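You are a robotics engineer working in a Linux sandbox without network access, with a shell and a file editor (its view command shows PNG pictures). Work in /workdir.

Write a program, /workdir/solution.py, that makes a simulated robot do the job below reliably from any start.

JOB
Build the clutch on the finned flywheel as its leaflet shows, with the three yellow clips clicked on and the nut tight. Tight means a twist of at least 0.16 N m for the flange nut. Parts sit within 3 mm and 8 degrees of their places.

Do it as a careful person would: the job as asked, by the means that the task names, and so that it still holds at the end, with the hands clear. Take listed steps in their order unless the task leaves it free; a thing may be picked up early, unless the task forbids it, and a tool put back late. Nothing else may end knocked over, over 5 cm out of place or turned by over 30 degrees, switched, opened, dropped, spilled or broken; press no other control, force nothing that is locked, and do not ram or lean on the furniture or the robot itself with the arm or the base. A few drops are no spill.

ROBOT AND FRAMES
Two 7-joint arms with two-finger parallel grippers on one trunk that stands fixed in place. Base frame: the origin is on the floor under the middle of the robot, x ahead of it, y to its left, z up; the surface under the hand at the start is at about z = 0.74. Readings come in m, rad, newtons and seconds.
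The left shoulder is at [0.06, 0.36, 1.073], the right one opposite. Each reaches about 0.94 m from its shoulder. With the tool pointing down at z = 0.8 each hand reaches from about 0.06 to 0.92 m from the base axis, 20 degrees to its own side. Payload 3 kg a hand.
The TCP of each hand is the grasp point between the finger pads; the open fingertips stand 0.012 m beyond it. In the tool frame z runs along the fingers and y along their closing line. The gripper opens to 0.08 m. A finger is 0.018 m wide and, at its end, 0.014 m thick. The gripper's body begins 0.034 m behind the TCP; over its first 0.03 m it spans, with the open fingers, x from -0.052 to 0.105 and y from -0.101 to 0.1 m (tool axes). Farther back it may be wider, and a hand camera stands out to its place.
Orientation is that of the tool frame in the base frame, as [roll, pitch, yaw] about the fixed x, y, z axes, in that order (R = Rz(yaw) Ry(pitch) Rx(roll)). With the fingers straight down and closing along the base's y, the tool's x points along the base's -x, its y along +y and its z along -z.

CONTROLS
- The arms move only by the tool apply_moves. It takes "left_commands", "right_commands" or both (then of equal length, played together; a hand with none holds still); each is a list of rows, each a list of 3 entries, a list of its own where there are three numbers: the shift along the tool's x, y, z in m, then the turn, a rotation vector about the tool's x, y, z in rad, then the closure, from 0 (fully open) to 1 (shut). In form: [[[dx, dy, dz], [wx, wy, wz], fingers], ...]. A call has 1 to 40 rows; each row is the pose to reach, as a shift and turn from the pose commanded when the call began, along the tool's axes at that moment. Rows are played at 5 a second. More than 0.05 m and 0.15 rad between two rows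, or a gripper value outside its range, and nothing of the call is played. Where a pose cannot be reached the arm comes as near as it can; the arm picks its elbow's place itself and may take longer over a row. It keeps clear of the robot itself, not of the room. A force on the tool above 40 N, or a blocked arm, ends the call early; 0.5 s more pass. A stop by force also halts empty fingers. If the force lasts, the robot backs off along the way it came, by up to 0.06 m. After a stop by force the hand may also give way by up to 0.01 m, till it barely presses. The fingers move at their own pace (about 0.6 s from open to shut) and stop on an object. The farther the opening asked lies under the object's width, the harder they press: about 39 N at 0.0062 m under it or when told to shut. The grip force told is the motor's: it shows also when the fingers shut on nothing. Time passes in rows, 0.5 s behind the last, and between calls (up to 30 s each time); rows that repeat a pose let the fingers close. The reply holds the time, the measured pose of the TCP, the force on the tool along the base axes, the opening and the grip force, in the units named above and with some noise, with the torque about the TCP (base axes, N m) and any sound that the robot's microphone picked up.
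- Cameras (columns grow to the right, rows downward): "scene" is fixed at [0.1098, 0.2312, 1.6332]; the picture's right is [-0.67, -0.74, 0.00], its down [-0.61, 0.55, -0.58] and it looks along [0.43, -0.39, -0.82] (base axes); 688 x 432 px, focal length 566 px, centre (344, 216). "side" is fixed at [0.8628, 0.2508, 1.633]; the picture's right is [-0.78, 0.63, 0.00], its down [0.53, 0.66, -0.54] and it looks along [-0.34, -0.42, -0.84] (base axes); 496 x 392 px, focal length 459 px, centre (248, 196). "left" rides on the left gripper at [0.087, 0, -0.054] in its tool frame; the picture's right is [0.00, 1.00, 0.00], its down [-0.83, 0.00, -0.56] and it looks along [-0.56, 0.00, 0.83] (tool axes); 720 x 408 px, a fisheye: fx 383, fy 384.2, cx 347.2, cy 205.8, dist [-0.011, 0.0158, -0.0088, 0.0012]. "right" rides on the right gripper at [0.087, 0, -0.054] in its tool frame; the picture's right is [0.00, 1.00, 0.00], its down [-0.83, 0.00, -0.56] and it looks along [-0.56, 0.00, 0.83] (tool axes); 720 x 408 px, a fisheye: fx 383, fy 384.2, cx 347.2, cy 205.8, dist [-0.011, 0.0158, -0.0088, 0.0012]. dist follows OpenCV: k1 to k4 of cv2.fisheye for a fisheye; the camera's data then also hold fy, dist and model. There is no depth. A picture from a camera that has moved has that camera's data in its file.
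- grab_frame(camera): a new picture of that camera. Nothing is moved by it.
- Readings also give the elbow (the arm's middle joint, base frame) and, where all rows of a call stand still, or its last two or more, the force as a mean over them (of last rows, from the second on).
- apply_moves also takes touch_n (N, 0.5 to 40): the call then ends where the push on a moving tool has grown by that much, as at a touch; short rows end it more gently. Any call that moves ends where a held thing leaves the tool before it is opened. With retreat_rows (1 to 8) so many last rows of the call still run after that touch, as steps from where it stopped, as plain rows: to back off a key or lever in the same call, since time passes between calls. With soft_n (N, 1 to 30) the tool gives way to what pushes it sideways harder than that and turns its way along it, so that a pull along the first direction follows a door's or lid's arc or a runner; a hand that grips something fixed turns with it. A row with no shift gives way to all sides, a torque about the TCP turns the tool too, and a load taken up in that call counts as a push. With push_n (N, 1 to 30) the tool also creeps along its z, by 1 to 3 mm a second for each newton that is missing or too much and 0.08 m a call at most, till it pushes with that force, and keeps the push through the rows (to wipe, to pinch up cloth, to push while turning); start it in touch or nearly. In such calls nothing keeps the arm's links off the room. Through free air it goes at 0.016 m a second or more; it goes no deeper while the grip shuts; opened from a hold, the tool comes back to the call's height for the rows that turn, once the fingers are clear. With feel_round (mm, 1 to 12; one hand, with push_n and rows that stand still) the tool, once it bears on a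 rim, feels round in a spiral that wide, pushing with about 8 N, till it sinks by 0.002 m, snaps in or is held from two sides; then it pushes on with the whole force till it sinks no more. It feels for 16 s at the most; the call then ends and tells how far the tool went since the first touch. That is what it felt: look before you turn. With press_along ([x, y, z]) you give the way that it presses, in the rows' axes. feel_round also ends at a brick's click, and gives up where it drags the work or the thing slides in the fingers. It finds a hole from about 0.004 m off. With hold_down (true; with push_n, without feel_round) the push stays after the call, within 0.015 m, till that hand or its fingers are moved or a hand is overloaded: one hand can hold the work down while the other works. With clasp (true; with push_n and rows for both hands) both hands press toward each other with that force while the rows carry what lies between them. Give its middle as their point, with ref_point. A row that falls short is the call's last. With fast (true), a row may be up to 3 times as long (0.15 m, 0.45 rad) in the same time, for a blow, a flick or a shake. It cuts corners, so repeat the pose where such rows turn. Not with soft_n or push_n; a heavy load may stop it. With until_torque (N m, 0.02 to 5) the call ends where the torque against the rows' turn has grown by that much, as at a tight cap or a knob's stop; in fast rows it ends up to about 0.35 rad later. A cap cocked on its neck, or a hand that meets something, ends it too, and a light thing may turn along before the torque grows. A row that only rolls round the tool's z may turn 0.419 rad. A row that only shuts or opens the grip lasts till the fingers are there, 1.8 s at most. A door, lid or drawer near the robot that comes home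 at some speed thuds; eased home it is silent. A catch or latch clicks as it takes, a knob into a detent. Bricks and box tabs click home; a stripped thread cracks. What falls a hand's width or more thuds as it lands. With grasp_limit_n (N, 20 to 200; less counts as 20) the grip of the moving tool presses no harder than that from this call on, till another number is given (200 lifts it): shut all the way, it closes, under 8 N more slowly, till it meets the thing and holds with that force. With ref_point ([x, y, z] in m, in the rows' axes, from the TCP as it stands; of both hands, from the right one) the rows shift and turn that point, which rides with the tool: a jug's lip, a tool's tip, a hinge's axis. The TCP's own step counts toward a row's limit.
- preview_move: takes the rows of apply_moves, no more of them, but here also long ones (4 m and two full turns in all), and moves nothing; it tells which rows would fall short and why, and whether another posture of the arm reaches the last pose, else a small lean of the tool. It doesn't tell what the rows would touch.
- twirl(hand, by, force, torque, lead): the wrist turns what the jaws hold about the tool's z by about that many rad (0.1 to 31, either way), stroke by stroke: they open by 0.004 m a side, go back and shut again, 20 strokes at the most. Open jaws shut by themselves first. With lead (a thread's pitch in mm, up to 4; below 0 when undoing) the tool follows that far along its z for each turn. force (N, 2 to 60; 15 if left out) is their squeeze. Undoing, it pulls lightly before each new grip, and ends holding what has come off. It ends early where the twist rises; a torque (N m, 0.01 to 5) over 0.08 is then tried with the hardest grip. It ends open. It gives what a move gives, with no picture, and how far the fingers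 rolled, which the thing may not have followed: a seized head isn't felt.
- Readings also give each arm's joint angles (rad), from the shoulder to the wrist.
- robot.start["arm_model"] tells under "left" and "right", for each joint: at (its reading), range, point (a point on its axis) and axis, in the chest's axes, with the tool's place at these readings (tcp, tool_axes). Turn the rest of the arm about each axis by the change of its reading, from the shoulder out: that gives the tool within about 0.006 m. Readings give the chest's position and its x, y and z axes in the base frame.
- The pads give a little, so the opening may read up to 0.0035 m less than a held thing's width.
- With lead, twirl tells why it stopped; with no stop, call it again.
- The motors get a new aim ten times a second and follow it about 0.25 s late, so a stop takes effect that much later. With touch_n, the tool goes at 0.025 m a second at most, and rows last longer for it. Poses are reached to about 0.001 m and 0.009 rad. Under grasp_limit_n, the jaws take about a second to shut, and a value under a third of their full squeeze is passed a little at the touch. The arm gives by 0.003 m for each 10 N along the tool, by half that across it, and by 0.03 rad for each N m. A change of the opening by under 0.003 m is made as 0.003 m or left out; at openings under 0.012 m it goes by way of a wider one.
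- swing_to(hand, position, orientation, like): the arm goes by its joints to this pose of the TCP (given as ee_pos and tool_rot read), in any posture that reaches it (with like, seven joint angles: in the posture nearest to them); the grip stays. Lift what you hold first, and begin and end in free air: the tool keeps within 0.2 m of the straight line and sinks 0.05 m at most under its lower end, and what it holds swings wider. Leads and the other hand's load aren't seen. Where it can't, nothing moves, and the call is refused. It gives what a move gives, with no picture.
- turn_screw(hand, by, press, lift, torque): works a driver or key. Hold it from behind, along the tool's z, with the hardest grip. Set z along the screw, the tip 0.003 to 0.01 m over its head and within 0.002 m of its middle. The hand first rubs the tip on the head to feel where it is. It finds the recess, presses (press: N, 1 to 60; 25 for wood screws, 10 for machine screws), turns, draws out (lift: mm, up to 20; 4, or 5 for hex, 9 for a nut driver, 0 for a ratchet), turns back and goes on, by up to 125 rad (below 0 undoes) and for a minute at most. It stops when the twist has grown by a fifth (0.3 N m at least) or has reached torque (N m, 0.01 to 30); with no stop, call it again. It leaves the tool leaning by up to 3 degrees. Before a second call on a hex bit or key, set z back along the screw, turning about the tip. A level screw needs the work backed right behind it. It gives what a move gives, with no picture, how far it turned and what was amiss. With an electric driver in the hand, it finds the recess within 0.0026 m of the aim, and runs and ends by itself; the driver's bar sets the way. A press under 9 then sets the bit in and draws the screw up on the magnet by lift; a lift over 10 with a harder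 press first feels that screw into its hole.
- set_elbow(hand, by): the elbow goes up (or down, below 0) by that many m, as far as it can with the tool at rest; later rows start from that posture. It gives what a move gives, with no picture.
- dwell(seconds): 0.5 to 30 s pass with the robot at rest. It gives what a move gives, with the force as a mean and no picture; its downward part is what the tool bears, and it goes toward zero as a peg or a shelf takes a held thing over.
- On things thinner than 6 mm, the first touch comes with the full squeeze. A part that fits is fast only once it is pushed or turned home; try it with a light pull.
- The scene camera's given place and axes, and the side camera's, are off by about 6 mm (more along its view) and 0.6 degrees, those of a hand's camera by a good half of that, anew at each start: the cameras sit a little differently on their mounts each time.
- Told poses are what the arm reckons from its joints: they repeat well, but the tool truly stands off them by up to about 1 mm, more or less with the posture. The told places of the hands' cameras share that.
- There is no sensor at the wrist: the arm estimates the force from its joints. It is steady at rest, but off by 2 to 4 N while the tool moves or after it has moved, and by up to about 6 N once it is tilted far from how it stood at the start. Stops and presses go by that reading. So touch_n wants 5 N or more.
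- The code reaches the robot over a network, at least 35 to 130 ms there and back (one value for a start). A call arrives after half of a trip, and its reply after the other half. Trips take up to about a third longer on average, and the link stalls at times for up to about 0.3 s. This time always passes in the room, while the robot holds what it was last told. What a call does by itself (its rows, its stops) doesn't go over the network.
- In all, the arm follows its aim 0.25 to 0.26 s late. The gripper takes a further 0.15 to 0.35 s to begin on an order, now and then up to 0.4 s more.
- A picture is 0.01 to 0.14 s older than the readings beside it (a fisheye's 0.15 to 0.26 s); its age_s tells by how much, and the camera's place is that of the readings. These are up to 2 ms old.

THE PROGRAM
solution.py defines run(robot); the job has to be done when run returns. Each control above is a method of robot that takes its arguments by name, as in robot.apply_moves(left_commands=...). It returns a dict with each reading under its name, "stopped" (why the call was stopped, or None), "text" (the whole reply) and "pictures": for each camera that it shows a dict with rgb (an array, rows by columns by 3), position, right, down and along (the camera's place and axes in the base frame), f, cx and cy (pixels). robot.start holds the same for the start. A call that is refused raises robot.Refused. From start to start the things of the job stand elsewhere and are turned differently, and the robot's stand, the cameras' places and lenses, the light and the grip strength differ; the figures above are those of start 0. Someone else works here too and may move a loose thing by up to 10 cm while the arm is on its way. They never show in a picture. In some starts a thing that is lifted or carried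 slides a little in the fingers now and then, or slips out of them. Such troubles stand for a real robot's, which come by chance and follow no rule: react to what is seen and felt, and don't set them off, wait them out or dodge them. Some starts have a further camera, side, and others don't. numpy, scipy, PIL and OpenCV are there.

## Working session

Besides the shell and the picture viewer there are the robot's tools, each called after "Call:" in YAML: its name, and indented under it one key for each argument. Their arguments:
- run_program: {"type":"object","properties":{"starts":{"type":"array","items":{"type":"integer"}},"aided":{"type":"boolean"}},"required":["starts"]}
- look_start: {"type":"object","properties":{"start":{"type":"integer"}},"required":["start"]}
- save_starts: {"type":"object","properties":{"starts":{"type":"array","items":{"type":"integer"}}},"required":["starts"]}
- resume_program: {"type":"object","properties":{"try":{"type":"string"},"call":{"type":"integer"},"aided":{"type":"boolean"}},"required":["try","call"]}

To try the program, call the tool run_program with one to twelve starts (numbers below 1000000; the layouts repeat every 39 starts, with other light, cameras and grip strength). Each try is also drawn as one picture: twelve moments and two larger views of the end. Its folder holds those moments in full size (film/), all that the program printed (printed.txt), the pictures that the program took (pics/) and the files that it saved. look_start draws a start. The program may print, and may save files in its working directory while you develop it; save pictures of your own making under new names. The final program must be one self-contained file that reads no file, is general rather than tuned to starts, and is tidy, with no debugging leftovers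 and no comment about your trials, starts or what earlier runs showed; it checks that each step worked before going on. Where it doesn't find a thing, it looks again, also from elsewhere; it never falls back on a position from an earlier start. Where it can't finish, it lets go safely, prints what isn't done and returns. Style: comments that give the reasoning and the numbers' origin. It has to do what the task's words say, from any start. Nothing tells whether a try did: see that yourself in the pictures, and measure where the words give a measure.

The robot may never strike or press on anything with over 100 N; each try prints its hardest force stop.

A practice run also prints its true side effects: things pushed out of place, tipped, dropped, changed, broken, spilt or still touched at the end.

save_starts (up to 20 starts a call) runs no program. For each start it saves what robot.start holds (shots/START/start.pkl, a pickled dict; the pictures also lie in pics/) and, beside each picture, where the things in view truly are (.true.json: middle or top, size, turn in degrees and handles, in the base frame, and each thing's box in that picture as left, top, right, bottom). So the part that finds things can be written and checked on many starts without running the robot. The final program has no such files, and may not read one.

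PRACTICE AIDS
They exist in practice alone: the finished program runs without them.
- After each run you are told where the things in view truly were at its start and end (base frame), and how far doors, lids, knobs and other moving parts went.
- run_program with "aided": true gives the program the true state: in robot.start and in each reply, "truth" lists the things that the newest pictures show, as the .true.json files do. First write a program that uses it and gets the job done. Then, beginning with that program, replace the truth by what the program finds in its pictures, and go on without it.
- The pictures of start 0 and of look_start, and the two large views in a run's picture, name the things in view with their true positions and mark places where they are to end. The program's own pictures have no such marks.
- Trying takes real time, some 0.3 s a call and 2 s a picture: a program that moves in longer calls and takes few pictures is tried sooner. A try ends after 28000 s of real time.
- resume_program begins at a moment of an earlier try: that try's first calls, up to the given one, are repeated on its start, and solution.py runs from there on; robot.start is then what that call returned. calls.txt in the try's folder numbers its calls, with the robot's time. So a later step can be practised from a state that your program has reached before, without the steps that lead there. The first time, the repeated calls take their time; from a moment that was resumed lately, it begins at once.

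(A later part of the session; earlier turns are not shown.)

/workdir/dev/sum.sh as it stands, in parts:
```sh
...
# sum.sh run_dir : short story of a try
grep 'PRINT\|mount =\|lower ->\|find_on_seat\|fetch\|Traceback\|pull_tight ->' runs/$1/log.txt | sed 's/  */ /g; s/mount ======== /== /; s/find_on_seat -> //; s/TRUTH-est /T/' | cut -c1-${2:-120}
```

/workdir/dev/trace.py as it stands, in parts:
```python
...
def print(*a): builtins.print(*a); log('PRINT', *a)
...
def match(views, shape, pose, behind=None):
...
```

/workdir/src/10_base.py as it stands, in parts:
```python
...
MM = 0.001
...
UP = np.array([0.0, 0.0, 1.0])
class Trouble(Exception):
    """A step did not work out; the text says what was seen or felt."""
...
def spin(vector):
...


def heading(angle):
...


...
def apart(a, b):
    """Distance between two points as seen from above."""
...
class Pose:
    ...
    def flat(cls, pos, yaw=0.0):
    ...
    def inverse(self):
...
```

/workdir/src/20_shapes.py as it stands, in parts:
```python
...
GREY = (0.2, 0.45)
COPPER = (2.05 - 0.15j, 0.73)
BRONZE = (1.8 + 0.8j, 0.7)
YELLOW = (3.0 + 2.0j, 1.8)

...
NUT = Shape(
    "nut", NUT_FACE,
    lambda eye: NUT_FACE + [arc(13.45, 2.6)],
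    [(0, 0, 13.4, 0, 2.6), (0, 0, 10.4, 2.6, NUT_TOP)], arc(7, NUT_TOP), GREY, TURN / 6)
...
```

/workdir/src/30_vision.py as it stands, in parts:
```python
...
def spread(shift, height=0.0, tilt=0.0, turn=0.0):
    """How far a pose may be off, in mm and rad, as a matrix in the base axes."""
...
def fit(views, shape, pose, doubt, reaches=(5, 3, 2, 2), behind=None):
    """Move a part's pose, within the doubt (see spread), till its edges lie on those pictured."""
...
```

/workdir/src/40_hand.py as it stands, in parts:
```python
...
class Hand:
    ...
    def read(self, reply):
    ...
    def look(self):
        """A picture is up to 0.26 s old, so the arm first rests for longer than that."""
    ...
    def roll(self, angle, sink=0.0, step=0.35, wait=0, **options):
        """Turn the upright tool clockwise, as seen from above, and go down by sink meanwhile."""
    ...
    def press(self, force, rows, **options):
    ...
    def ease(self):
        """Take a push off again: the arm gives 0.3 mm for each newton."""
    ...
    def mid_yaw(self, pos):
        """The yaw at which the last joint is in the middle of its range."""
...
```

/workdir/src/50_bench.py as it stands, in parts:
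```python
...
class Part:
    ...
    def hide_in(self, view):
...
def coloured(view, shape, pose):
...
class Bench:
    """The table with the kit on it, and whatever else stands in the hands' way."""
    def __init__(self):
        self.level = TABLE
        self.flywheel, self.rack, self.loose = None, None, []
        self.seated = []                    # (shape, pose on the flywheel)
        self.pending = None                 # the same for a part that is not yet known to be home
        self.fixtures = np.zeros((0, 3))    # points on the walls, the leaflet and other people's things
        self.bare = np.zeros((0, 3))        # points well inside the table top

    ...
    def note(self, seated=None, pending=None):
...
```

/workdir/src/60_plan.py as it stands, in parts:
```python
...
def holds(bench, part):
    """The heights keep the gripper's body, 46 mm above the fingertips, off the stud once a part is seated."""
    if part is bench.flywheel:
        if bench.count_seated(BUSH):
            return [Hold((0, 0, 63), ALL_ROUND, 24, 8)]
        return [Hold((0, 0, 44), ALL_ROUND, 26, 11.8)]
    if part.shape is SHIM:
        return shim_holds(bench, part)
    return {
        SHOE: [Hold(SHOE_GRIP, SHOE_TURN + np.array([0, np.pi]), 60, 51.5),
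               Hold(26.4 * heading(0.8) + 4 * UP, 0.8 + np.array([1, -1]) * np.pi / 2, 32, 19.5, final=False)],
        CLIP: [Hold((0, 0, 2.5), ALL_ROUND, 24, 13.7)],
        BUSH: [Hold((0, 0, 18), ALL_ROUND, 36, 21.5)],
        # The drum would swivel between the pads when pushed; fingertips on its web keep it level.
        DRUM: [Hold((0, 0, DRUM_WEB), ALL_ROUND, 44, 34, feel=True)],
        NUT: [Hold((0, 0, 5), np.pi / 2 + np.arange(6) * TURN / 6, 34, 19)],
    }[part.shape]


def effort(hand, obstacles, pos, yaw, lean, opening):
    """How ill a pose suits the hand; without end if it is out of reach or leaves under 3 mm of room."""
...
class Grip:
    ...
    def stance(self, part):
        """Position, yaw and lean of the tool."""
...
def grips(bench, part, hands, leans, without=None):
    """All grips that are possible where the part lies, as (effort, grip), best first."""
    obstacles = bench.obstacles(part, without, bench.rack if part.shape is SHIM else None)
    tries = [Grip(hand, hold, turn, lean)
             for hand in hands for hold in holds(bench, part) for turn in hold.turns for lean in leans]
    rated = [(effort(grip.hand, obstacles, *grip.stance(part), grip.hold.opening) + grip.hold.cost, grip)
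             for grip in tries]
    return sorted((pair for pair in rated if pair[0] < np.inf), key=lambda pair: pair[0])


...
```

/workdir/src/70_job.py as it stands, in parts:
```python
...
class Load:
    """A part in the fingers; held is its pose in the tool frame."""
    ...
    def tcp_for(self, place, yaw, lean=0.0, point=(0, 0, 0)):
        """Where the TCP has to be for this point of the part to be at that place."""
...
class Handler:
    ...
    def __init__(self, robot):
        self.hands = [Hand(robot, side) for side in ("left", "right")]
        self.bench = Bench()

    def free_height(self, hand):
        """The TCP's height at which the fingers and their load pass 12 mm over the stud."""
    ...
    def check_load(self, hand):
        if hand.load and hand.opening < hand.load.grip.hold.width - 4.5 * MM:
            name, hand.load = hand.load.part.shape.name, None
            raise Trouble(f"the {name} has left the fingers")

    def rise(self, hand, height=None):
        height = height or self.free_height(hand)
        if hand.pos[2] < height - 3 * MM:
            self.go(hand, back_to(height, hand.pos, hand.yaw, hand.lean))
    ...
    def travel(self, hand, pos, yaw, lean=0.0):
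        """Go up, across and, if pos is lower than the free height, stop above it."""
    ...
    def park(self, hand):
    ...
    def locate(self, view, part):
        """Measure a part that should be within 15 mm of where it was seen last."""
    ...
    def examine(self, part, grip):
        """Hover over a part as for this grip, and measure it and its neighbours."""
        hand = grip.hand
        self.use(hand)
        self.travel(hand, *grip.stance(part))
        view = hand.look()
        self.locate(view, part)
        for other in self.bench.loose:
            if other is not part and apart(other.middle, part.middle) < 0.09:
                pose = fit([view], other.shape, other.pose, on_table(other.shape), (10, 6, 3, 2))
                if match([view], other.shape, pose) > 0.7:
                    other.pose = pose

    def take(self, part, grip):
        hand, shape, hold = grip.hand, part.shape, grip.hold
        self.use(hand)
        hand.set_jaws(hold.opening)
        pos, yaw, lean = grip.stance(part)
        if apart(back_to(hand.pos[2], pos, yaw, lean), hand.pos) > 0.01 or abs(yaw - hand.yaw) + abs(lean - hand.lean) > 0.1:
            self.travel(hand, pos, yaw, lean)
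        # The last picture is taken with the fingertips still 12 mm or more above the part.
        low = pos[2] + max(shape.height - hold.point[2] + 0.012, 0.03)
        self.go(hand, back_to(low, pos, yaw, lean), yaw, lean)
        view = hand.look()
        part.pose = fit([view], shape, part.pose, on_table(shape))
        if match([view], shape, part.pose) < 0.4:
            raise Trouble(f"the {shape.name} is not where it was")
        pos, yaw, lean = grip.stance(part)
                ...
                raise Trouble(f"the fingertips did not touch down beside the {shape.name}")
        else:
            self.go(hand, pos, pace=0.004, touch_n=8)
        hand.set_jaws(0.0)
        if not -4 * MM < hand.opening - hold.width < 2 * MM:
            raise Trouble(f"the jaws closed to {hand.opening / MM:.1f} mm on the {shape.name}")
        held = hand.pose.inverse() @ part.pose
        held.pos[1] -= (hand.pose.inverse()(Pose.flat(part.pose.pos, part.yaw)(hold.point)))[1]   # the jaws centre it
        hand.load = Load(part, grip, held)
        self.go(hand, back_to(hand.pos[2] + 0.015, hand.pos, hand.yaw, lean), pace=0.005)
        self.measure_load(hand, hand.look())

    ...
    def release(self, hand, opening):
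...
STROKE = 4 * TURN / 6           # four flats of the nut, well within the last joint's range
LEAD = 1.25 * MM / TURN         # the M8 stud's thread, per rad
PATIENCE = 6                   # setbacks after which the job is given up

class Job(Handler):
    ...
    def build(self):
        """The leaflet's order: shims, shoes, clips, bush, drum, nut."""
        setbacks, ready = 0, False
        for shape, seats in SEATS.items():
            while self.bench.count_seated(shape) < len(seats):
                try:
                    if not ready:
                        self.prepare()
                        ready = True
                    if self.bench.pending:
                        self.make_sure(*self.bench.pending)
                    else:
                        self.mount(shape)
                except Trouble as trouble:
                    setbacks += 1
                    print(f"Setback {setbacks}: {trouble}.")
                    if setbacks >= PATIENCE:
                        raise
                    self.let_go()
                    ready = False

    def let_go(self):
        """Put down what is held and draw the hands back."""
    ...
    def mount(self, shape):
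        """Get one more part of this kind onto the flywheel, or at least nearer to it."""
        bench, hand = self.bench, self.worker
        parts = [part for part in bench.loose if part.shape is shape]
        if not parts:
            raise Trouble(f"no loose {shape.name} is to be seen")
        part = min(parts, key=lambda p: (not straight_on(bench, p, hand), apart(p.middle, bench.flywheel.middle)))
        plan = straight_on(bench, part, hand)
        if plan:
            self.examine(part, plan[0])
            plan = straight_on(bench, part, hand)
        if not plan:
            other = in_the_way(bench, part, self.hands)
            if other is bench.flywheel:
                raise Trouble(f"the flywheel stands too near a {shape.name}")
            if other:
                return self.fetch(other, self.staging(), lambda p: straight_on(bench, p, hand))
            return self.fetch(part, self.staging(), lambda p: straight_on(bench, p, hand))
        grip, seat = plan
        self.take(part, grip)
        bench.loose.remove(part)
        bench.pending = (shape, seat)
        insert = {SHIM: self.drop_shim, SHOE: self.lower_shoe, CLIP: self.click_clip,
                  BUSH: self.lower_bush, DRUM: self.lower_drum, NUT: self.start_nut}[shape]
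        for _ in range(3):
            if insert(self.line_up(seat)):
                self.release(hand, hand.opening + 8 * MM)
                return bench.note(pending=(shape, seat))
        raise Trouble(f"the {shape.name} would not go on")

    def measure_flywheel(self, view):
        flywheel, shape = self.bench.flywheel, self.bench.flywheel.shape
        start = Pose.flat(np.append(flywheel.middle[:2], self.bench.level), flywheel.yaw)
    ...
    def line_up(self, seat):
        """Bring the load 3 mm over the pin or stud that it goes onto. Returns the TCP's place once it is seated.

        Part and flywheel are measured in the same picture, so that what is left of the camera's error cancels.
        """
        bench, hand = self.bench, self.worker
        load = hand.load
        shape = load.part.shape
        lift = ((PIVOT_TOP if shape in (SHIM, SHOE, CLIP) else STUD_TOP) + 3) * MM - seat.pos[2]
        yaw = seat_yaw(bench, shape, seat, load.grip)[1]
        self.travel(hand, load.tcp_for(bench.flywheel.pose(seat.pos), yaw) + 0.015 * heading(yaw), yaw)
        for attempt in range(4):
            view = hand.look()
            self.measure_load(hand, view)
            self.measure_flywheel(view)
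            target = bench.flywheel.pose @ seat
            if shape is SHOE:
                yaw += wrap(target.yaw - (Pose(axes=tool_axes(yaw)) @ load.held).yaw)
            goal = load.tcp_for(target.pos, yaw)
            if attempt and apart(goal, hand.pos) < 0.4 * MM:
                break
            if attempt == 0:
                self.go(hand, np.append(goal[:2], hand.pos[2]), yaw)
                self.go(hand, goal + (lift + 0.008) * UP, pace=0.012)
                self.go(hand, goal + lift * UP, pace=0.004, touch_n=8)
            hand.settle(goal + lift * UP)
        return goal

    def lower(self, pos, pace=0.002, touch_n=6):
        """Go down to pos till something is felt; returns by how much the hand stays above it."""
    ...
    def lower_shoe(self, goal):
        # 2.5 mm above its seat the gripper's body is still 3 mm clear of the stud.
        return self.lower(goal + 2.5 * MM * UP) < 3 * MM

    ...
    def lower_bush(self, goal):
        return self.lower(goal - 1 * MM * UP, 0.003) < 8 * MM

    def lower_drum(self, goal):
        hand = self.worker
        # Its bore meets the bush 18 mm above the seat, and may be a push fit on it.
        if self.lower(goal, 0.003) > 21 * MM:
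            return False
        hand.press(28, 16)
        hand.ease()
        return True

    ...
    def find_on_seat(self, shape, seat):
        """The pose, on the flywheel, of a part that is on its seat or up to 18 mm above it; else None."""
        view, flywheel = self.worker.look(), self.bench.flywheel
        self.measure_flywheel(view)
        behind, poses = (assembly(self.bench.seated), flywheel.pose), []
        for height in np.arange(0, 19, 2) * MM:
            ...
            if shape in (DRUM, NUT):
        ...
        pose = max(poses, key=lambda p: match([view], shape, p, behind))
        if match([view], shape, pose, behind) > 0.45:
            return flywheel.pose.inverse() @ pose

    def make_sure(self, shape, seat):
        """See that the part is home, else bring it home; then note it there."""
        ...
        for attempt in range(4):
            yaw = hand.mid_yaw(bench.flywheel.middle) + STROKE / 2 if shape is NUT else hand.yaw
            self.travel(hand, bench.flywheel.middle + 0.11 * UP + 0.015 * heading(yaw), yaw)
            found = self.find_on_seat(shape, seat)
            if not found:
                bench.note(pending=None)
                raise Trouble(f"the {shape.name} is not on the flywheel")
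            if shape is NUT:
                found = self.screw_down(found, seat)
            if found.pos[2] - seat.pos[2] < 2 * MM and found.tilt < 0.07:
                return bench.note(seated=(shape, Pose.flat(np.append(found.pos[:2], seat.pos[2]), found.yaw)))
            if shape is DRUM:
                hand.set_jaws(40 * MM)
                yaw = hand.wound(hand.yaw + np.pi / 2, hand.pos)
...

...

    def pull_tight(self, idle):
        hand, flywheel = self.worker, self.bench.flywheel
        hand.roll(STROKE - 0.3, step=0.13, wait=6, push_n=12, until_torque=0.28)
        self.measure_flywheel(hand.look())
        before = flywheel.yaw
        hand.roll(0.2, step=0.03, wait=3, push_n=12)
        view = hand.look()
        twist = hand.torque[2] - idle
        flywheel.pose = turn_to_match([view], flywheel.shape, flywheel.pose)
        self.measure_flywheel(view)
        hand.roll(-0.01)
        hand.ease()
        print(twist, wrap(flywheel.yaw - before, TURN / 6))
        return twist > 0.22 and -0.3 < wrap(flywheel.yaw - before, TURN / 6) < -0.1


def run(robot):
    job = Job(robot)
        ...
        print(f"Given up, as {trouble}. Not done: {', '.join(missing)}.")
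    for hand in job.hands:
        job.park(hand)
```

```bash
cd /workdir; python3 - <<'E'
import re
def sub(f,a,b):
    s=open(f).read(); assert s.count(a)==1,(f,a,s.count(a)); open(f,'w').write(s.replace(a,b))
sub('src/20_shapes.py','''COPPER = (2.05 - 0.15j, 0.73)
BRONZE = (1.8 + 0.8j, 0.7)
YELLOW = (3.0 + 2.0j, 1.8)''','''COPPER = (2.2 - 0.15j, 0.88)
BRONZE = (2.2 + 1.0j, 0.95)
YELLOW = (4.0 + 2.9j, 2.8)''')
sub('src/60_plan.py','32, 19.5, final=False','34, 21.8, final=False')
sub('src/50_bench.py','''        self.fixtures = np.zeros((0, 3))''','''        self.mishaps = []                   # (hand, position, yaw) of grips that failed
        self.fixtures = np.zeros((0, 3))''')
sub('src/60_plan.py','''    rated = [(effort(grip.hand, obstacles, *grip.stance(part), grip.hold.opening) + grip.hold.cost, grip)
             for grip in tries]
''','''    rated = []
    for grip in tries:
        pos, yaw, lean = grip.stance(part)
        failed = sum(hand is grip.hand and apart(pos, p) < 0.02 and abs(yaw - y) < 0.6 for hand, p, y in bench.mishaps)
        rated.append((effort(grip.hand, obstacles, pos, yaw, lean, grip.hold.opening) + grip.hold.cost + 2 * failed, grip))
''')
J='src/70_job.py'
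sub(J,'''        self.bench = Bench()
''','''        self.bench = Bench()
        self.attempt = None         # the grip that is being tried, as in Bench.mishaps
''')
sub(J,'''        self.travel(hand, *grip.stance(part))
        view = hand.look()
        self.locate(view, part)
''','''        self.attempt = (hand, *grip.stance(part)[:2])
        self.travel(hand, *grip.stance(part))
        view = hand.look()
        self.locate(view, part)
''')
sub(J,'''        pos, yaw, lean = grip.stance(part)
        if apart(back_to''','''        pos, yaw, lean = grip.stance(part)
        self.attempt = (hand, pos, yaw)
        if apart(back_to''')
sub(J,'''        hand.load = Load(part, grip, held)
''','''        hand.load, self.attempt = Load(part, grip, held), None
''')
sub(J,'''        load = hand.load
        shape = load.part.shape
        pose = fit([view], shape, view.tool @ load.held, spread(1, 1, 0.03, 0.05 * bool(shape.period)))
        load.held = view.tool.inverse() @ pose
        Part(shape, pose).hide_in(view)
''','''        """See how the load sits. It may have slid along the pads, and swivelled between them."""
        load = hand.load
        shape, doubt = load.part.shape, spread(1, 1, 0.03, 0.05 * bool(load.part.shape.period))
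        slides = [Pose((x * MM, 0, z * MM), spin((0, pitch, 0)))
                  for x in (-6, -3, 0, 3, 6) for z in (-3, 0, 3, 6) for pitch in (-0.2, 0, 0.2)]
        poses = [fit([view], shape, view.tool @ slide @ load.held, doubt) for slide in [Pose()] + slides]
        # Unless another pose fits clearly better, it sits as it did.
        pose = max(poses, key=lambda p: match([view], shape, p) + 0.12 * (p is poses[0]))
        load.held = view.tool.inverse() @ pose
        Part(shape, pose).hide_in(view)
''')
sub(J,'''                    if self.bench.pending:
                        self.make_sure(*self.bench.pending)
                    else:
                        self.mount(shape)
''','''                    if self.bench.pending:
                        self.make_sure(*self.bench.pending)
                    else:
                        self.mount(shape)
''')
sub(J,'''                    self.let_go()
                    ready = False
''','''                    self.bench.mishaps += [self.attempt] * bool(self.attempt)
                    self.let_go()
                    ready, self.attempt = False, None
''')
sub(J,'''        bench.pending = (shape, seat)
        insert''','''        insert''')
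sub(J,'''            if insert(self.line_up(seat)):
                self.release(hand, hand.opening + 8 * MM)
                return bench.note(pending=(shape, seat))
        raise''','''            if insert(self.line_up(seat)):
                self.release(hand, hand.opening + 8 * MM)
                bench.note(pending=(shape, seat))
                if not self.make_sure(shape, seat):
                    raise Trouble(f"the {shape.name} is not on its seat")
                return
        raise''')
sub(J,'''        self.travel(hand, load.tcp_for(bench.flywheel.pose(seat.pos), yaw) + 0.015 * heading(yaw), yaw)
''','''        self.travel(hand, load.tcp_for(bench.flywheel.pose(seat.pos), yaw) + 0.015 * heading(yaw), yaw)
        bench.pending = (shape, seat)       # should it slip out from here on, it may well land on its seat
''')
sub(J,'''        return self.lower(goal + 2.5 * MM * UP) < 3 * MM''','''        # The pivot's chamfer guides it the last half millimetre, which takes some 6 N.
        return self.lower(goal + 2.5 * MM * UP, touch_n=13) < 3 * MM''')
sub(J,'''        return self.lower(goal - 1 * MM * UP, 0.003) < 8 * MM
''','''        hand = self.worker
        if self.lower(goal, 0.003, 10) > 26 * MM:
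            return False
        hand.press(20, 10)
        hand.ease()
        return True
''')
sub(J,'''        if match([view], shape, pose, behind) > 0.45:
''','''        if match([view], shape, pose, behind) > 0.6 and coloured(view, shape, pose):
''')
sub(J,'''            if not found:
                bench.note(pending=None)
                raise Trouble(f"the {shape.name} is not on the flywheel")
''','''            if not found and attempt:
                bench.note(pending=None)
                return False
            if not found:
                continue
''')
sub(J,'''            yaw = hand.mid_yaw(bench.flywheel.middle) + STROKE / 2 if shape is NUT else hand.yaw
''','''            yaw = hand.mid_yaw(bench.flywheel.middle) + STROKE / 2 if shape is NUT else hand.yaw
            if attempt:
                yaw += 0.7 * np.sign(hand.mid_yaw(bench.flywheel.middle) - yaw)
''')
sub(J,'''                return bench.note(seated=(shape, Pose.flat(np.append(found.pos[:2], seat.pos[2]), found.yaw)))
''','''                bench.note(seated=(shape, Pose.flat(np.append(found.pos[:2], seat.pos[2]), found.yaw)))
                return True
''')
s=open(J).read(); i=s.index('    def pull_tight'); j=s.index('def run(robot)')
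s=s[:i]+'''    def pull_tight(self, idle):
        """One more stroke; True if it took enough twist. idle is what the torque reads with no load.

        The flywheel stands loose and turns along at 0.1 N m. Pushed onto the table with
        15 N it holds about 0.4 N m, and its slipping then keeps the thread from harm.
        """
        hand = self.worker
        hand.roll(STROKE - 0.3, step=0.13, wait=6, push_n=15, until_torque=0.3)
        # After a long stroke the reading is off by up to 0.2 N m, after a short and slow one by 0.06.
        hand.roll(0.2, step=0.03, wait=6, push_n=15)
        twist = hand.torque[2] - idle
        hand.roll(-0.01)
        hand.ease()
        return twist > TIGHT + 0.08


'''+s[j:]
s=s.replace('PATIENCE = 6   ','TIGHT = 0.16                    # N m, as asked\nPATIENCE = 9   ')
s=s.replace('''    for hand in job.hands:
        job.park(hand)
''','''    for hand in job.hands:
        try:
            job.park(hand)
        except (Trouble, robot.Refused) as trouble:
            print(f"While drawing back: {trouble}.")
''')
open(J,'w').write(s)
E
dev/build.sh dev/trace.py; python3 tmp/lay.py | cut -c1-200
```

```text
0 fw [0.431, -0.136] 0.43 0.62 dx 0.0 | [(0.594, 0.01, 7, 0), (0.591, 0.052, 11, 35), (0.595, 0.086, 16, 0)] 0.65 0.6
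1 fw [0.654, -0.106] 0.65 0.75 dx 0.0 | [(0.595, -0.006, 16, 0), (0.595, 0.055, 7, 0), (0.595, 0.086, 16, 0)] 0.64 0.6
2 fw [0.468, -0.159] 0.45 0.66 dx 0.0 | [(0.595, -0.006, 16, 0), (0.595, 0.04, 16, 0), (0.595, 0.086, 16, 0)] 0.64 0.6
3 fw [0.636, -0.13] 0.62 0.76 dx 0.0 | [(0.595, -0.006, 16, 0), (0.595, 0.04, 16, 0), (0.595, 0.086, 16, 0)] 0.64 0.6
4 fw [0.629, -0.13] 0.61 0.75 dx 0.0 | [(0.595, -0.006, 16, 0), (0.595, 0.04, 16, 0), (0.595, 0.086, 16, 0)] 0.64 0.6
5 fw [0.611, -0.135] 0.6 0.74 dx 0.0 | [(0.595, -0.006, 16, 0), (0.597, 0.04, 16, 0), (0.595, 0.086, 16, 0)] 0.64 0.6
6 fw [0.628, -0.127] 0.61 0.75 dx 0.0 | [(0.595, -0.006, 16, 0), (0.6, 0.04, 16, 0), (0.595, 0.086, 16, 0)] 0.64 0.6
7 fw [0.633, -0.13] 0.62 0.75 dx 0.0 | [(0.601, 0.009, 7, 0), (0.595, 0.04, 16, 0), (0.595, 0.086, 16, 0)] 0.65 0.6
8 fw [0.575, -0.166] 0.55 0.74 dx 0.0 | [(0.598, -0.056, 16, 0), (0.591, 0.004, 7, 0), (0.595, 0.036, 16, 0)] 0.62 0.63
9 fw [0.784, -0.006] 0.81 0.81 dx 0.05 | [(0.645, -0.006, 16, 0), (0.645, 0.04, 16, 0), (0.645, 0.086, 16, 0)] 0.68 0.65
10 fw [0.643, -0.252] 0.59 0.85 dx 0.0 | [(0.59, -0.105, 16, 0), (0.6, -0.041, 7, 0), (0.595, -0.014, 16, 0)] 0.59 0.65
11 fw [0.719, -0.23] 0.67 0.88 dx 0.05 | [(0.645, -0.056, 16, 0), (0.645, -0.01, 16, 0), (0.644, 0.021, 7, 0)] 0.66 0.68
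12 fw [0.679, -0.15] 0.65 0.8 dx 0.05 | [(0.645, -0.006, 16, 0), (0.645, 0.04, 16, 0), (0.645, 0.086, 16, 0)] 0.68 0.65
13 fw [0.487, -0.302] 0.43 0.79 dx 0.05 | [(0.65, 0.006, 11, 35), (0.645, 0.04, 16, 0), (0.645, 0.086, 16, 0)] 0.69 0.65
14 fw [0.548, -0.263] 0.5 0.79 dx 0.05 | [(0.645, -0.106, 16, 0), (0.645, -0.06, 16, 0), (0.645, -0.014, 16, 0)] 0.64 0.69
15 fw [0.459, -0.076] 0.49 0.59 dx 0.0 | [(0.595, -0.006, 16, 0), (0.595, 0.04, 16, 0), (0.595, 0.086, 16, 0)] 0.64 0.6
16 fw [0.624, -0.105] 0.62 0.73 dx 0.1 | [(0.696, 0.009, 7, 0), (0.697, 0.054, 7, 0), (0.695, 0.086, 16, 0)] 0.74 0.69
17 fw [0.58, -0.146] 0.56 0.73 dx 0.05 | [(0.645, -0.006, 16, 0), (0.645, 0.04, 16, 0), (0.645, 0.086, 16, 0)] 0.68 0.65
18 fw [0.564, -0.082] 0.58 0.67 dx 0.1 | [(0.695, -0.006, 16, 0), (0.691, 0.029, 11, 35), (0.695, 0.086, 16, 0)] 0.73 0.69
19 fw [0.751, 0.176] 0.87 0.72 dx 0.0 | [(0.599, 0.008, 7, 0), (0.595, 0.04, 16, 0), (0.595, 0.086, 16, 0)] 0.65 0.6
20 fw [0.734, 0.008] 0.77 0.76 dx 0.0 | [(0.595, -0.006, 16, 0), (0.595, 0.04, 16, 0), (0.595, 0.086, 16, 0)] 0.64 0.6
21 fw [0.729, -0.16] 0.7 0.85 dx 0.05 | [(0.645, -0.006, 16, 0), (0.645, 0.04, 16, 0), (0.645, 0.086, 16, 0)] 0.68 0.65
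22 fw [0.748, -0.07] 0.75 0.81 dx 0.0 | [(0.596, -0.006, 16, 0), (0.595, 0.039, 16, 0), (0.595, 0.086, 16, 0)] 0.64 0.6
23 fw [0.551, -0.202] 0.52 0.75 dx 0.05 | [(0.645, -0.056, 16, 0), (0.645, -0.01, 16, 0), (0.645, 0.036, 16, 0)] 0.66 0.67
24 fw [0.705, -0.188] 0.67 0.85 dx 0.1 | [(0.695, -0.006, 16, 0), (0.695, 0.04, 16, 0), (0.695, 0.086, 16, 0)] 0.73 0.69
25 fw [0.574, -0.29] 0.52 0.83 dx 0.05 | [(0.645, -0.056, 16, 0), (0.645, -0.01, 16, 0), (0.645, 0.036, 16, 0)] 0.66 0.67
26 fw [0.739, -0.159] 0.71 0.85 dx 0.0 | [(0.595, -0.006, 16, 0), (0.595, 0.04, 16, 0), (0.595, 0.086, 16, 0)] 0.64 0.6
27 fw [0.667, -0.178] 0.63 0.81 dx 0.1 | [(0.695, -0.056, 16, 0), (0.695, -0.01, 16, 0), (0.695, 0.036, 16, 0)] 0.7 0.71
28 fw [0.638, -0.116] 0.63 0.75 dx 0.05 | [(0.645, -0.006, 16, 0), (0.645, 0.04, 16, 0), (0.645, 0.086, 16, 0)] 0.68 0.65
29 fw [0.651, -0.15] 0.63 0.78 dx 0.0 | [(0.595, -0.006, 16, 0), (0.592, 0.052, 11, 34), (0.589, 0.087, 16, 0)] 0.64 0.6
30 fw [0.681, -0.137] 0.66 0.8 dx 0.0 | [(0.595, -0.006, 16, 0), (0.595, 0.04, 16, 0), (0.595, 0.086, 16, 0)] 0.64 0.6
31 fw [0.535, -0.126] 0.53 0.68 dx 0.0 | [(0.595, -0.006, 16, 0), (0.595, 0.04, 16, 0), (0.595, 0.086, 16, 0)] 0.64 0.6
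32 fw [0.66, -0.128] 0.64 0.77 dx 0.0 | [(0.595, -0.006, 16, 0), (0.595, 0.04, 16, 0), (0.595, 0.086, 16, 0)] 0.64 0.6
33 fw [0.446, -0.098] 0.47 0.6 dx 0.0 | [(0.595, -0.006, 16, 0), (0.595, 0.04, 16, 0), (0.595, 0.086, 16, 0)] 0.64 0.6
34 fw [0.491, -0.025] 0.55 0.58 dx 0.0 | [(0.595, -0.006, 16, 0), (0.595, 0.04, 16, 0), (0.595, 0.086, 16, 0)] 0.64 0.6
35 fw [0.64, -0.267] 0.59 0.85 dx None | [(0.745, -0.056, 16, 0), (0.745, -0.01, 16, 0), (0.745, 0.036, 16, 0)] 0.75 0.76
36 fw [0.634, -0.139] 0.62 0.76 dx 0.1 | [(0.695, -0.006, 16, 0), (0.695, 0.04, 16, 0), (0.693, 0.063, 7, 0)] 0.73 0.7
37 fw [0.425, -0.024] 0.5 0.53 dx 0.0 | [(0.595, -0.006, 16, 0), (0.595, 0.04, 16, 0), (0.595, 0.086, 16, 0)] 0.64 0.6
38 fw [0.456, -0.062] 0.5 0.58 dx 0.0 | [(0.59, 0.008, 7, 0), (0.595, 0.04, 16, 0), (0.595, 0.086, 16, 0)] 0.65 0.6
```

Call:
run_program:
  starts: [39,48,46,40,58,74]
  aided: true

```text
start 39: the program ran to its end; ended at 441 s after 374 calls; force stops 0; side effects: none; picture: runs/033_start39/film.png
truly, at the start (base frame, m): finned flywheel middle [0.431, -0.136, 0.776], turned -100.0 degrees; copper shim middle [0.595, 0.086, 0.756], turned -90.0 degrees; clutch shoe middle [0.564, -0.233, 0.746], turned -167.0 degrees; copper shim middle [0.591, 0.052, 0.751], turned -98.0 degrees; clutch shoe middle [0.666, -0.112, 0.746], turned 10.0 degrees; copper shim middle [0.594, 0.011, 0.747], turned -93.0 degrees; clutch shoe middle [0.465, 0.036, 0.746], turned -29.0 degrees; bronze bush middle [0.549, -0.317, 0.756], turned -179.0 degrees; clutch drum middle [0.708, -0.421, 0.76], turned -175.0 degrees; pivot clip middle [0.721, -0.231, 0.744], turned 33.0 degrees; pivot clip middle [0.783, -0.221, 0.744], turned 154.0 degrees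; pivot clip middle [0.535, -0.073, 0.744], turned 118.0 degrees; flange nut middle [0.691, -0.046, 0.747], turned 120.0 degrees; air chamber middle [0.76, 0.32, 0.777], turned -90.0 degrees; valve cap middle [0.595, 0.281, 0.751], turned -90.0 degrees; inlet strainer middle [0.68, 0.32, 0.766], turned -90.0 degrees
truly, at the end (base frame, m): finned flywheel middle [0.432, -0.136, 0.776], turned -100.0 degrees; copper shim middle [0.415, -0.156, 0.761], turned -40.0 degrees; clutch shoe middle [0.413, -0.124, 0.768], turned 109.0 degrees; copper shim middle [0.457, -0.141, 0.761], turned -34.0 degrees; clutch shoe middle [0.452, -0.126, 0.768], turned -11.0 degrees; copper shim middle [0.424, -0.112, 0.761], turned 106.0 degrees; clutch shoe middle [0.43, -0.159, 0.768], turned -131.0 degrees; bronze bush middle [0.549, -0.317, 0.756], turned -179.0 degrees; clutch drum middle [0.708, -0.421, 0.76], turned -175.0 degrees; pivot clip middle [0.721, -0.231, 0.744], turned 33.0 degrees; pivot clip middle [0.783, -0.221, 0.744], turned 154.0 degrees; pivot clip middle [0.528, -0.113, 0.744], turned 111.0 degrees; flange nut middle [0.691, -0.046, 0.747], turned 120.0 degrees; valve cap middle [0.595, 0.353, 0.751], turned -90.0 degrees; valve cap middle [0.595, 0.425, 0.751], turned -90.0 degrees; valve cap middle [0.595, 0.281, 0.751], turned -90.0 degrees
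Setback 1: the shoe is not where it was.
Given up, as 36 is not a number from 1 to 30. Not done: 3 x clip, 1 x bush, 1 x drum, 1 x nut.

start 48: the program ran to its end; ended at 549 s after 448 calls; force stops 0; side effects: clutch clip1 is still touched; picture: runs/033_start48/film.png
truly, at the start (base frame, m): finned flywheel middle [0.784, -0.006, 0.776], turned 155.0 degrees; copper shim middle [0.645, 0.086, 0.756], turned -90.0 degrees; clutch shoe middle [0.501, -0.026, 0.746], turned -177.0 degrees; copper shim middle [0.645, 0.04, 0.756], turned -90.0 degrees; clutch shoe middle [0.714, 0.198, 0.746], turned 178.0 degrees; copper shim middle [0.645, -0.006, 0.756], turned -90.0 degrees; clutch shoe middle [0.575, 0.118, 0.746], turned -118.0 degrees; bronze bush middle [0.751, -0.313, 0.756], turned -3.0 degrees; clutch drum middle [0.6, -0.371, 0.76], turned -106.0 degrees; pivot clip middle [0.81, -0.298, 0.744], turned 117.0 degrees; pivot clip middle [0.63, -0.157, 0.744], turned 58.0 degrees; pivot clip middle [0.514, -0.25, 0.744], turned -86.0 degrees; flange nut middle [0.629, -0.104, 0.747], turned 101.0 degrees; valve cap middle [0.645, 0.281, 0.751], turned -90.0 degrees; inlet strainer middle [0.73, 0.32, 0.766], turned -90.0 degrees; valve cap middle [0.645, 0.353, 0.751], turned -90.0 degrees
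truly, at the end (base frame, m): finned flywheel middle [0.705, -0.059, 0.776], turned 149.0 degrees; copper shim middle [0.692, -0.081, 0.761], turned -31.0 degrees; clutch shoe middle [0.723, -0.045, 0.768], turned -2.0 degrees; copper shim middle [0.693, -0.037, 0.761], turned 29.0 degrees; clutch shoe middle [0.708, -0.081, 0.768], turned -121.0 degrees; copper shim middle [0.731, -0.059, 0.761], turned -90.0 degrees; clutch shoe middle [0.685, -0.05, 0.768], turned 119.0 degrees; bronze bush middle [0.751, -0.313, 0.756], turned -3.0 degrees; clutch drum middle [0.6, -0.371, 0.76], turned -106.0 degrees; pivot clip middle [0.81, -0.298, 0.744], turned 117.0 degrees; pivot clip middle [0.381, -0.36, 1.044], turned -25.0 degrees; pivot clip middle [0.514, -0.25, 0.744], turned -86.0 degrees; flange nut middle [0.629, -0.104, 0.747], turned 101.0 degrees; valve cap middle [0.645, 0.353, 0.751], turned -90.0 degrees; valve cap middle [0.645, 0.425, 0.751], turned -90.0 degrees; valve cap middle [0.645, 0.281, 0.751], turned -90.0 degrees
Setback 1: the flywheel is not where it was.
Setback 2: the flywheel has left the fingers.
While putting down: the right hand did not get where it was sent.
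Given up, as 36 is not a number from 1 to 30. Not done: 3 x clip, 1 x bush, 1 x drum, 1 x nut.

start 46: the program ran to its end; ended at 579 s after 496 calls; force stops 0; side effects: none; picture: runs/033_start46/film.png
truly, at the start (base frame, m): finned flywheel middle [0.633, -0.13, 0.776], turned 68.0 degrees; copper shim middle [0.595, 0.086, 0.756], turned -90.0 degrees; clutch shoe middle [0.744, -0.19, 0.746], turned 17.0 degrees; copper shim middle [0.595, 0.04, 0.756], turned -90.0 degrees; clutch shoe middle [0.718, 0.03, 0.746], turned 56.0 degrees; copper shim middle [0.601, 0.009, 0.747], turned -87.0 degrees; clutch shoe middle [0.613, 0.123, 0.746], turned -139.0 degrees; bronze bush middle [0.533, -0.113, 0.756], turned 19.0 degrees; clutch drum middle [0.691, -0.358, 0.76], turned -113.0 degrees; pivot clip middle [0.629, -0.237, 0.744], turned 54.0 degrees; pivot clip middle [0.454, -0.258, 0.744], turned 152.0 degrees; pivot clip middle [0.55, -0.277, 0.744], turned -138.0 degrees; flange nut middle [0.48, -0.002, 0.747], turned -44.0 degrees; valve cap middle [0.595, 0.281, 0.751], turned -90.0 degrees; valve cap middle [0.595, 0.353, 0.751], turned -90.0 degrees; inlet strainer middle [0.68, 0.32, 0.766], turned -90.0 degrees
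truly, at the end (base frame, m): finned flywheel middle [0.633, -0.13, 0.776], turned 68.0 degrees; copper shim middle [0.61, -0.121, 0.761], turned 135.0 degrees; clutch shoe middle [0.744, -0.19, 0.746], turned 17.0 degrees; copper shim middle [0.653, -0.114, 0.762], turned 148.0 degrees; clutch shoe middle [0.718, 0.03, 0.746], turned 56.0 degrees; copper shim middle [0.645, -0.101, 0.761], turned 176.0 degrees; clutch shoe middle [0.613, 0.123, 0.746], turned -139.0 degrees; bronze bush middle [0.533, -0.113, 0.756], turned 19.0 degrees; clutch drum middle [0.691, -0.358, 0.76], turned -113.0 degrees; pivot clip middle [0.629, -0.237, 0.744], turned 54.0 degrees; pivot clip middle [0.454, -0.258, 0.744], turned 152.0 degrees; pivot clip middle [0.55, -0.277, 0.744], turned -138.0 degrees; flange nut middle [0.48, -0.002, 0.747], turned -44.0 degrees; valve cap middle [0.595, 0.353, 0.751], turned -90.0 degrees; valve cap middle [0.595, 0.425, 0.751], turned -90.0 degrees; valve cap middle [0.595, 0.281, 0.751], turned -90.0 degrees
Setback 1: the shim has left the fingers.
Setback 2: no loose shim is to be seen.
Setback 3: no loose shim is to be seen.
Setback 4: no loose shim is to be seen.
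Setback 5: no loose shim is to be seen.
Setback 6: no loose shim is to be seen.
Setback 7: no loose shim is to be seen.
Setback 8: no loose shim is to be seen.
Setback 9: no loose shim is to be seen.
Given up, as no loose shim is to be seen. Not done: 1 x shim, 3 x shoe, 3 x clip, 1 x bush, 1 x drum, 1 x nut.

start 40: the program ran to its end; ended at 1001 s after 853 calls; force stops 0; side effects: none; picture: runs/033_start40/film.png
truly, at the start (base frame, m): finned flywheel middle [0.654, -0.105, 0.776], turned -93.0 degrees; copper shim middle [0.595, 0.086, 0.756], turned -90.0 degrees; clutch shoe middle [0.747, 0.217, 0.746], turned 99.0 degrees; copper shim middle [0.595, 0.055, 0.747], turned -96.0 degrees; clutch shoe middle [0.511, 0.212, 0.746], turned -80.0 degrees; copper shim middle [0.595, -0.006, 0.756], turned -90.0 degrees; clutch shoe middle [0.659, 0.135, 0.746], turned 180.0 degrees; bronze bush middle [0.722, 0.05, 0.756], turned 17.0 degrees; clutch drum middle [0.472, -0.265, 0.76], turned -170.0 degrees; pivot clip middle [0.767, -0.072, 0.744], turned -21.0 degrees; pivot clip middle [0.598, -0.218, 0.744], turned -59.0 degrees; pivot clip middle [0.527, -0.176, 0.744], turned -166.0 degrees; flange nut middle [0.774, -0.212, 0.747], turned 44.0 degrees; valve cap middle [0.595, 0.281, 0.751], turned -90.0 degrees; valve cap middle [0.595, 0.353, 0.751], turned -90.0 degrees; inlet strainer middle [0.68, 0.32, 0.766], turned -90.0 degrees
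truly, at the end (base frame, m): finned flywheel middle [0.69, -0.179, 0.776], turned -30.0 degrees; copper shim middle [0.703, -0.202, 0.761], turned 30.0 degrees; clutch shoe middle [0.687, -0.157, 0.768], turned 61.0 degrees; copper shim middle [0.665, -0.179, 0.761], turned 159.0 degrees; clutch shoe middle [0.573, -0.141, 0.746], turned 168.0 degrees; copper shim middle [0.703, -0.157, 0.761], turned 150.0 degrees; clutch shoe middle [0.672, -0.193, 0.768], turned -179.0 degrees; bronze bush middle [0.722, 0.05, 0.756], turned 17.0 degrees; clutch drum middle [0.472, -0.265, 0.76], turned -170.0 degrees; pivot clip middle [0.767, -0.072, 0.744], turned -21.0 degrees; pivot clip middle [0.598, -0.218, 0.744], turned -59.0 degrees; pivot clip middle [0.527, -0.176, 0.744], turned -166.0 degrees; flange nut middle [0.774, -0.212, 0.747], turned 44.0 degrees; valve cap middle [0.595, 0.353, 0.751], turned -90.0 degrees; valve cap middle [0.595, 0.425, 0.751], turned -90.0 degrees; valve cap middle [0.595, 0.281, 0.751], turned -90.0 degrees
Setback 1: the flywheel is not where it was.
Setback 2: the shoe would not go on.
While putting down: the shoe has left the fingers.
Setback 3: the shoe has left the fingers.
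Setback 4: the right hand did not get where it was sent.
Setback 5: the jaws closed to 40.9 mm on the shoe.
Setback 6: the jaws closed to 40.6 mm on the shoe.
Setback 7: the right hand did not get where it was sent.
Setback 8: the right hand did not get where it was sent.
Setback 9: the jaws closed to 40.9 mm on the shoe.
Given up, as the jaws closed to 40.9 mm on the shoe. Not done: 1 x shoe, 3 x clip, 1 x bush, 1 x drum, 1 x nut.

start 58: the program ran to its end; ended at 407 s after 344 calls; force stops 0; side effects: clutch clip1 is still touched; picture: runs/033_start58/film.png
truly, at the start (base frame, m): finned flywheel middle [0.751, 0.176, 0.776], turned -104.0 degrees; copper shim middle [0.595, 0.086, 0.756], turned -90.0 degrees; clutch shoe middle [0.598, -0.095, 0.746], turned -165.0 degrees; copper shim middle [0.595, 0.04, 0.756], turned -90.0 degrees; clutch shoe middle [0.753, -0.096, 0.746], turned -173.0 degrees; copper shim middle [0.599, 0.008, 0.747], turned -88.0 degrees; clutch shoe middle [0.453, 0.094, 0.746], turned -174.0 degrees; bronze bush middle [0.487, -0.1, 0.756], turned 112.0 degrees; clutch drum middle [0.686, -0.407, 0.76], turned 112.0 degrees; pivot clip middle [0.735, -0.208, 0.744], turned 54.0 degrees; pivot clip middle [0.52, -0.007, 0.744], turned -77.0 degrees; pivot clip middle [0.608, -0.27, 0.744], turned 115.0 degrees; flange nut middle [0.68, -0.095, 0.747], turned 14.0 degrees; valve cap middle [0.595, 0.281, 0.751], turned -90.0 degrees; valve cap middle [0.595, 0.353, 0.751], turned -90.0 degrees; valve cap middle [0.595, 0.425, 0.751], turned -90.0 degrees
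truly, at the end (base frame, m): finned flywheel middle [0.701, 0.15, 0.776], turned -120.0 degrees; copper shim middle [0.701, 0.175, 0.761], turned -178.0 degrees; clutch shoe middle [0.692, 0.129, 0.768], turned -150.0 degrees; copper shim middle [0.679, 0.137, 0.761], turned -59.0 degrees; clutch shoe middle [0.724, 0.153, 0.768], turned -31.0 degrees; clutch shoe middle [0.687, 0.167, 0.768], turned 91.0 degrees; bronze bush middle [0.487, -0.1, 0.756], turned 112.0 degrees; clutch drum middle [0.686, -0.407, 0.76], turned 112.0 degrees; pivot clip middle [0.735, -0.208, 0.744], turned 54.0 degrees; pivot clip middle [0.381, 0.36, 1.042], turned -111.0 degrees; pivot clip middle [0.608, -0.27, 0.744], turned 115.0 degrees; flange nut middle [0.68, -0.095, 0.747], turned 14.0 degrees; valve cap middle [0.595, 0.353, 0.751], turned -90.0 degrees; valve cap middle [0.595, 0.425, 0.751], turned -90.0 degrees; valve cap middle [0.595, 0.281, 0.751], turned -90.0 degrees; inlet strainer middle [0.68, 0.32, 0.766], turned -90.0 degrees
While putting down: the left hand did not get where it was sent.
Given up, as 36 is not a number from 1 to 30. Not done: 3 x clip, 1 x bush, 1 x drum, 1 x nut.

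start 74: the program ran to its end; ended at 665 s after 556 calls; force stops 0; side effects: none; picture: runs/033_start74/film.png
truly, at the start (base frame, m): finned flywheel middle [0.64, -0.267, 0.776], turned 51.0 degrees; copper shim middle [0.745, 0.036, 0.756], turned -90.0 degrees; clutch shoe middle [0.783, -0.137, 0.746], turned -146.0 degrees; copper shim middle [0.745, -0.01, 0.756], turned -90.0 degrees; clutch shoe middle [0.663, -0.106, 0.746], turned -151.0 degrees; copper shim middle [0.745, -0.056, 0.756], turned -90.0 degrees; clutch shoe middle [0.677, -0.028, 0.746], turned 131.0 degrees; bronze bush middle [0.87, -0.192, 0.756], turned 16.0 degrees; clutch drum middle [0.847, -0.496, 0.76], turned -104.0 degrees; pivot clip middle [0.773, -0.363, 0.744], turned -7.0 degrees; pivot clip middle [0.807, -0.196, 0.744], turned -123.0 degrees; pivot clip middle [0.814, -0.296, 0.744], turned -58.0 degrees; flange nut middle [0.891, -0.113, 0.747], turned -147.0 degrees; valve cap middle [0.745, 0.231, 0.751], turned -90.0 degrees; valve cap middle [0.745, 0.303, 0.751], turned -90.0 degrees; inlet strainer middle [0.83, 0.27, 0.766], turned -90.0 degrees
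truly, at the end (base frame, m): finned flywheel middle [0.64, -0.267, 0.776], turned 51.0 degrees; clutch shoe middle [0.783, -0.137, 0.746], turned -146.0 degrees; copper shim middle [0.62, -0.251, 0.761], turned -129.0 degrees; clutch shoe middle [0.663, -0.106, 0.746], turned -151.0 degrees; copper shim middle [0.663, -0.258, 0.761], turned 111.0 degrees; clutch shoe middle [0.677, -0.028, 0.746], turned 131.0 degrees; bronze bush middle [0.87, -0.192, 0.756], turned 16.0 degrees; clutch drum middle [0.847, -0.496, 0.76], turned -104.0 degrees; pivot clip middle [0.773, -0.363, 0.744], turned -7.0 degrees; pivot clip middle [0.807, -0.196, 0.744], turned -123.0 degrees; pivot clip middle [0.814, -0.296, 0.744], turned -58.0 degrees; flange nut middle [0.891, -0.113, 0.747], turned -147.0 degrees
Setback 1: the shim has left the fingers.
Setback 2: the shim is not on its seat.
Setback 3: no loose shim is to be seen.
Setback 4: no loose shim is to be seen.
Setback 5: no loose shim is to be seen.
Setback 6: no loose shim is to be seen.
Setback 7: no loose shim is to be seen.
Setback 8: no loose shim is to be seen.
Setback 9: no loose shim is to be seen.
Given up, as no loose shim is to be seen. Not done: 1 x shim, 3 x shoe, 3 x clip, 1 x bush, 1 x drum, 1 x nut.
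```

```bash
cd /workdir; for s in 39 48 58; do echo "#### $s"; L=$(grep -n 'mount ======== clip' runs/033_start$s/log.txt | head -1 | cut -d: -f1); sed -n "$L,\$p" runs/033_start$s/log.txt | sed 's/  */ /g' | cut -c1-210 | tail -13; done
```

```text
#### 39
 364 416 . r [ 422.2 -110.4 52.3] o12.8 F [1.3, 0.6, 0.6] Tz 0.08 e-262 {'touch_n': 5} ['stopped in row 8 (right hand): the force on the tool changed by as much as was asked; the commanded pose now l']
 364 416 lower -> 3.5
 365 420 . r [ 421.7 -108.3 47.5] o12.8 F [-6.8, -1.6, 25.8] Tz 0.07 e-258 {'push_n': 28} 
 366 421 . r [ 422. -108.5 47.6] o12.8 F [-1.0, 1.1, 8.4] Tz 0.11 e-258 
 367 422 . r [ 421.6 -109.7 97.4] o12.8 F [0.2, -0.3, -0.5] Tz 0.06 e-284 
 367 422 put_down clip
 368 429 . r [ 532.2 -109.5 100.2] o12.8 F [0.0, -0.3, 0.2] Tz 0.07 e-275 swing 
 369 430 . r [ 532.6 -110.3 60.5] o12.8 F [0.1, 0.8, 1.0] Tz 0.09 e-265 
 370 434 . r [ 532.5 -110.9 15.7] o12.8 F [-0.1, 0.7, 2.0] Tz 0.0 e-250 {'touch_n': 6} 
 371 435 . r [ 532.5 -110.9 15.7] o23.8 F [0.0, 0.6, 1.9] Tz 0.0 e-250 
 372 437 . r [ 531.9 -110.9 96.3] o23.8 F [0.7, 0.9, 0.5] Tz -0.08 e-274 
 372 437 PRINT Given up, as 36 is not a number from 1 to 30. Not done: 3 x clip, 1 x bush, 1 x drum, 1 x nut.
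 373 441 . r [ 379.4 -359.8 309. ] o23.8 F [1.3, 0.2, 0.1] Tz 0.15 e-357 swing 
#### 48
 439 534 measure_flywheel -> [709.4 -58.7 -0.3] y-1.0 t0.00 m0.81
 440 535 . r [737.1 -59.9 58. ] o12.6 F [-1.4, 0.4, 1.4] Tz -0.06 e-239 
 441 536 . r [737.7 -59. 58. ] o12.6 F [-1.7, 0.6, 1.4] Tz -0.07 e-240 
 441 536 line_up -> goal [737.5 -59.4 49.1] off [0.2 0.4 8.9]
 442 538 . r [738. -59.2 53.7] o12.6 F [-0.8, 0.8, 1.3] Tz 0.08 e-239 {'touch_n': 5} ['stopped in row 9 (right hand): the force on the tool changed by as much as was asked; the commanded pose now l']
 442 538 lower -> 4.6
 443 541 . r [743.5 -58.5 45.7] o12.9 F [2.8, -2.4, 28.2] Tz 0.16 e-238 {'push_n': 28} 
 444 542 . r [742.3 -58.6 45.6] o12.9 F [6.4, -0.7, 15.1] Tz 0.15 e-239 
 445 544 . r [738.2 -59.5 91.8] o12.9 F [-0.1, 1.2, 0.6] Tz -0.14 e-245 
 445 544 PRINT While putting down: the right hand did not get where it was sent.
 445 544 PRINT Given up, as 36 is not a number from 1 to 30. Not done: 3 x clip, 1 x bush, 1 x drum, 1 x nut.
 446 545 . r [737.5 -59.3 102.5] o12.9 F [1.6, 0.7, 0.3] Tz -0.09 e-245 
 447 549 . r [ 380.2 -360.4 309.7] o12.9 F [1.5, 0.8, 0.3] Tz -0.04 e-358 swing 
#### 58
 336 394 load clip [-4.1 0.3 16.9] shift [ 0.3 -0.1 -0.2] tilt 0.21 m0.87 TRUTH-est [1. 3. 3.] tilt 0
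 336 394 measure_flywheel -> [700.5 150.3 -0.2] y88.9 t0.00 m0.77
 337 395 . l [701. 179.7 58.7] o12.4 F [-0.3, -0.9, 0.5] Tz -0.16 e292 
 337 395 line_up -> goal [700.7 179.8 50.4] off [ 0.3 -0.1 8.3]
 338 398 . l [701.2 179.5 54.2] o12.4 F [0.2, 1.1, -0.4] Tz -0.1 e290 {'touch_n': 5} ['stopped in row 9 (left hand): the force on the tool changed by as much as was asked; the commanded pose now li']
 338 398 lower -> 3.8
 339 401 . l [702.7 181.2 48.7] o12.7 F [-8.4, 6.4, 27.4] Tz -0.23 e290 {'push_n': 28} 
 340 402 . l [702.7 181.1 48.7] o12.7 F [-1.3, 4.0, 12.0] Tz -0.19 e290 
 341 404 . l [701.4 180.3 95.3] o12.7 F [-0.1, 0.7, 0.1] Tz -0.19 e296 
 341 404 PRINT While putting down: the left hand did not get where it was sent.
 341 404 PRINT Given up, as 36 is not a number from 1 to 30. Not done: 3 x clip, 1 x bush, 1 x drum, 1 x nut.
 342 404 . l [701.7 180.4 102.4] o12.7 F [-0.6, 0.0, -0.2] Tz -0.04 e297 
 343 407 . l [380.3 360.6 309.3] o12.7 F [-0.1, -0.8, -0.7] Tz -0.13 e358 swing 
```

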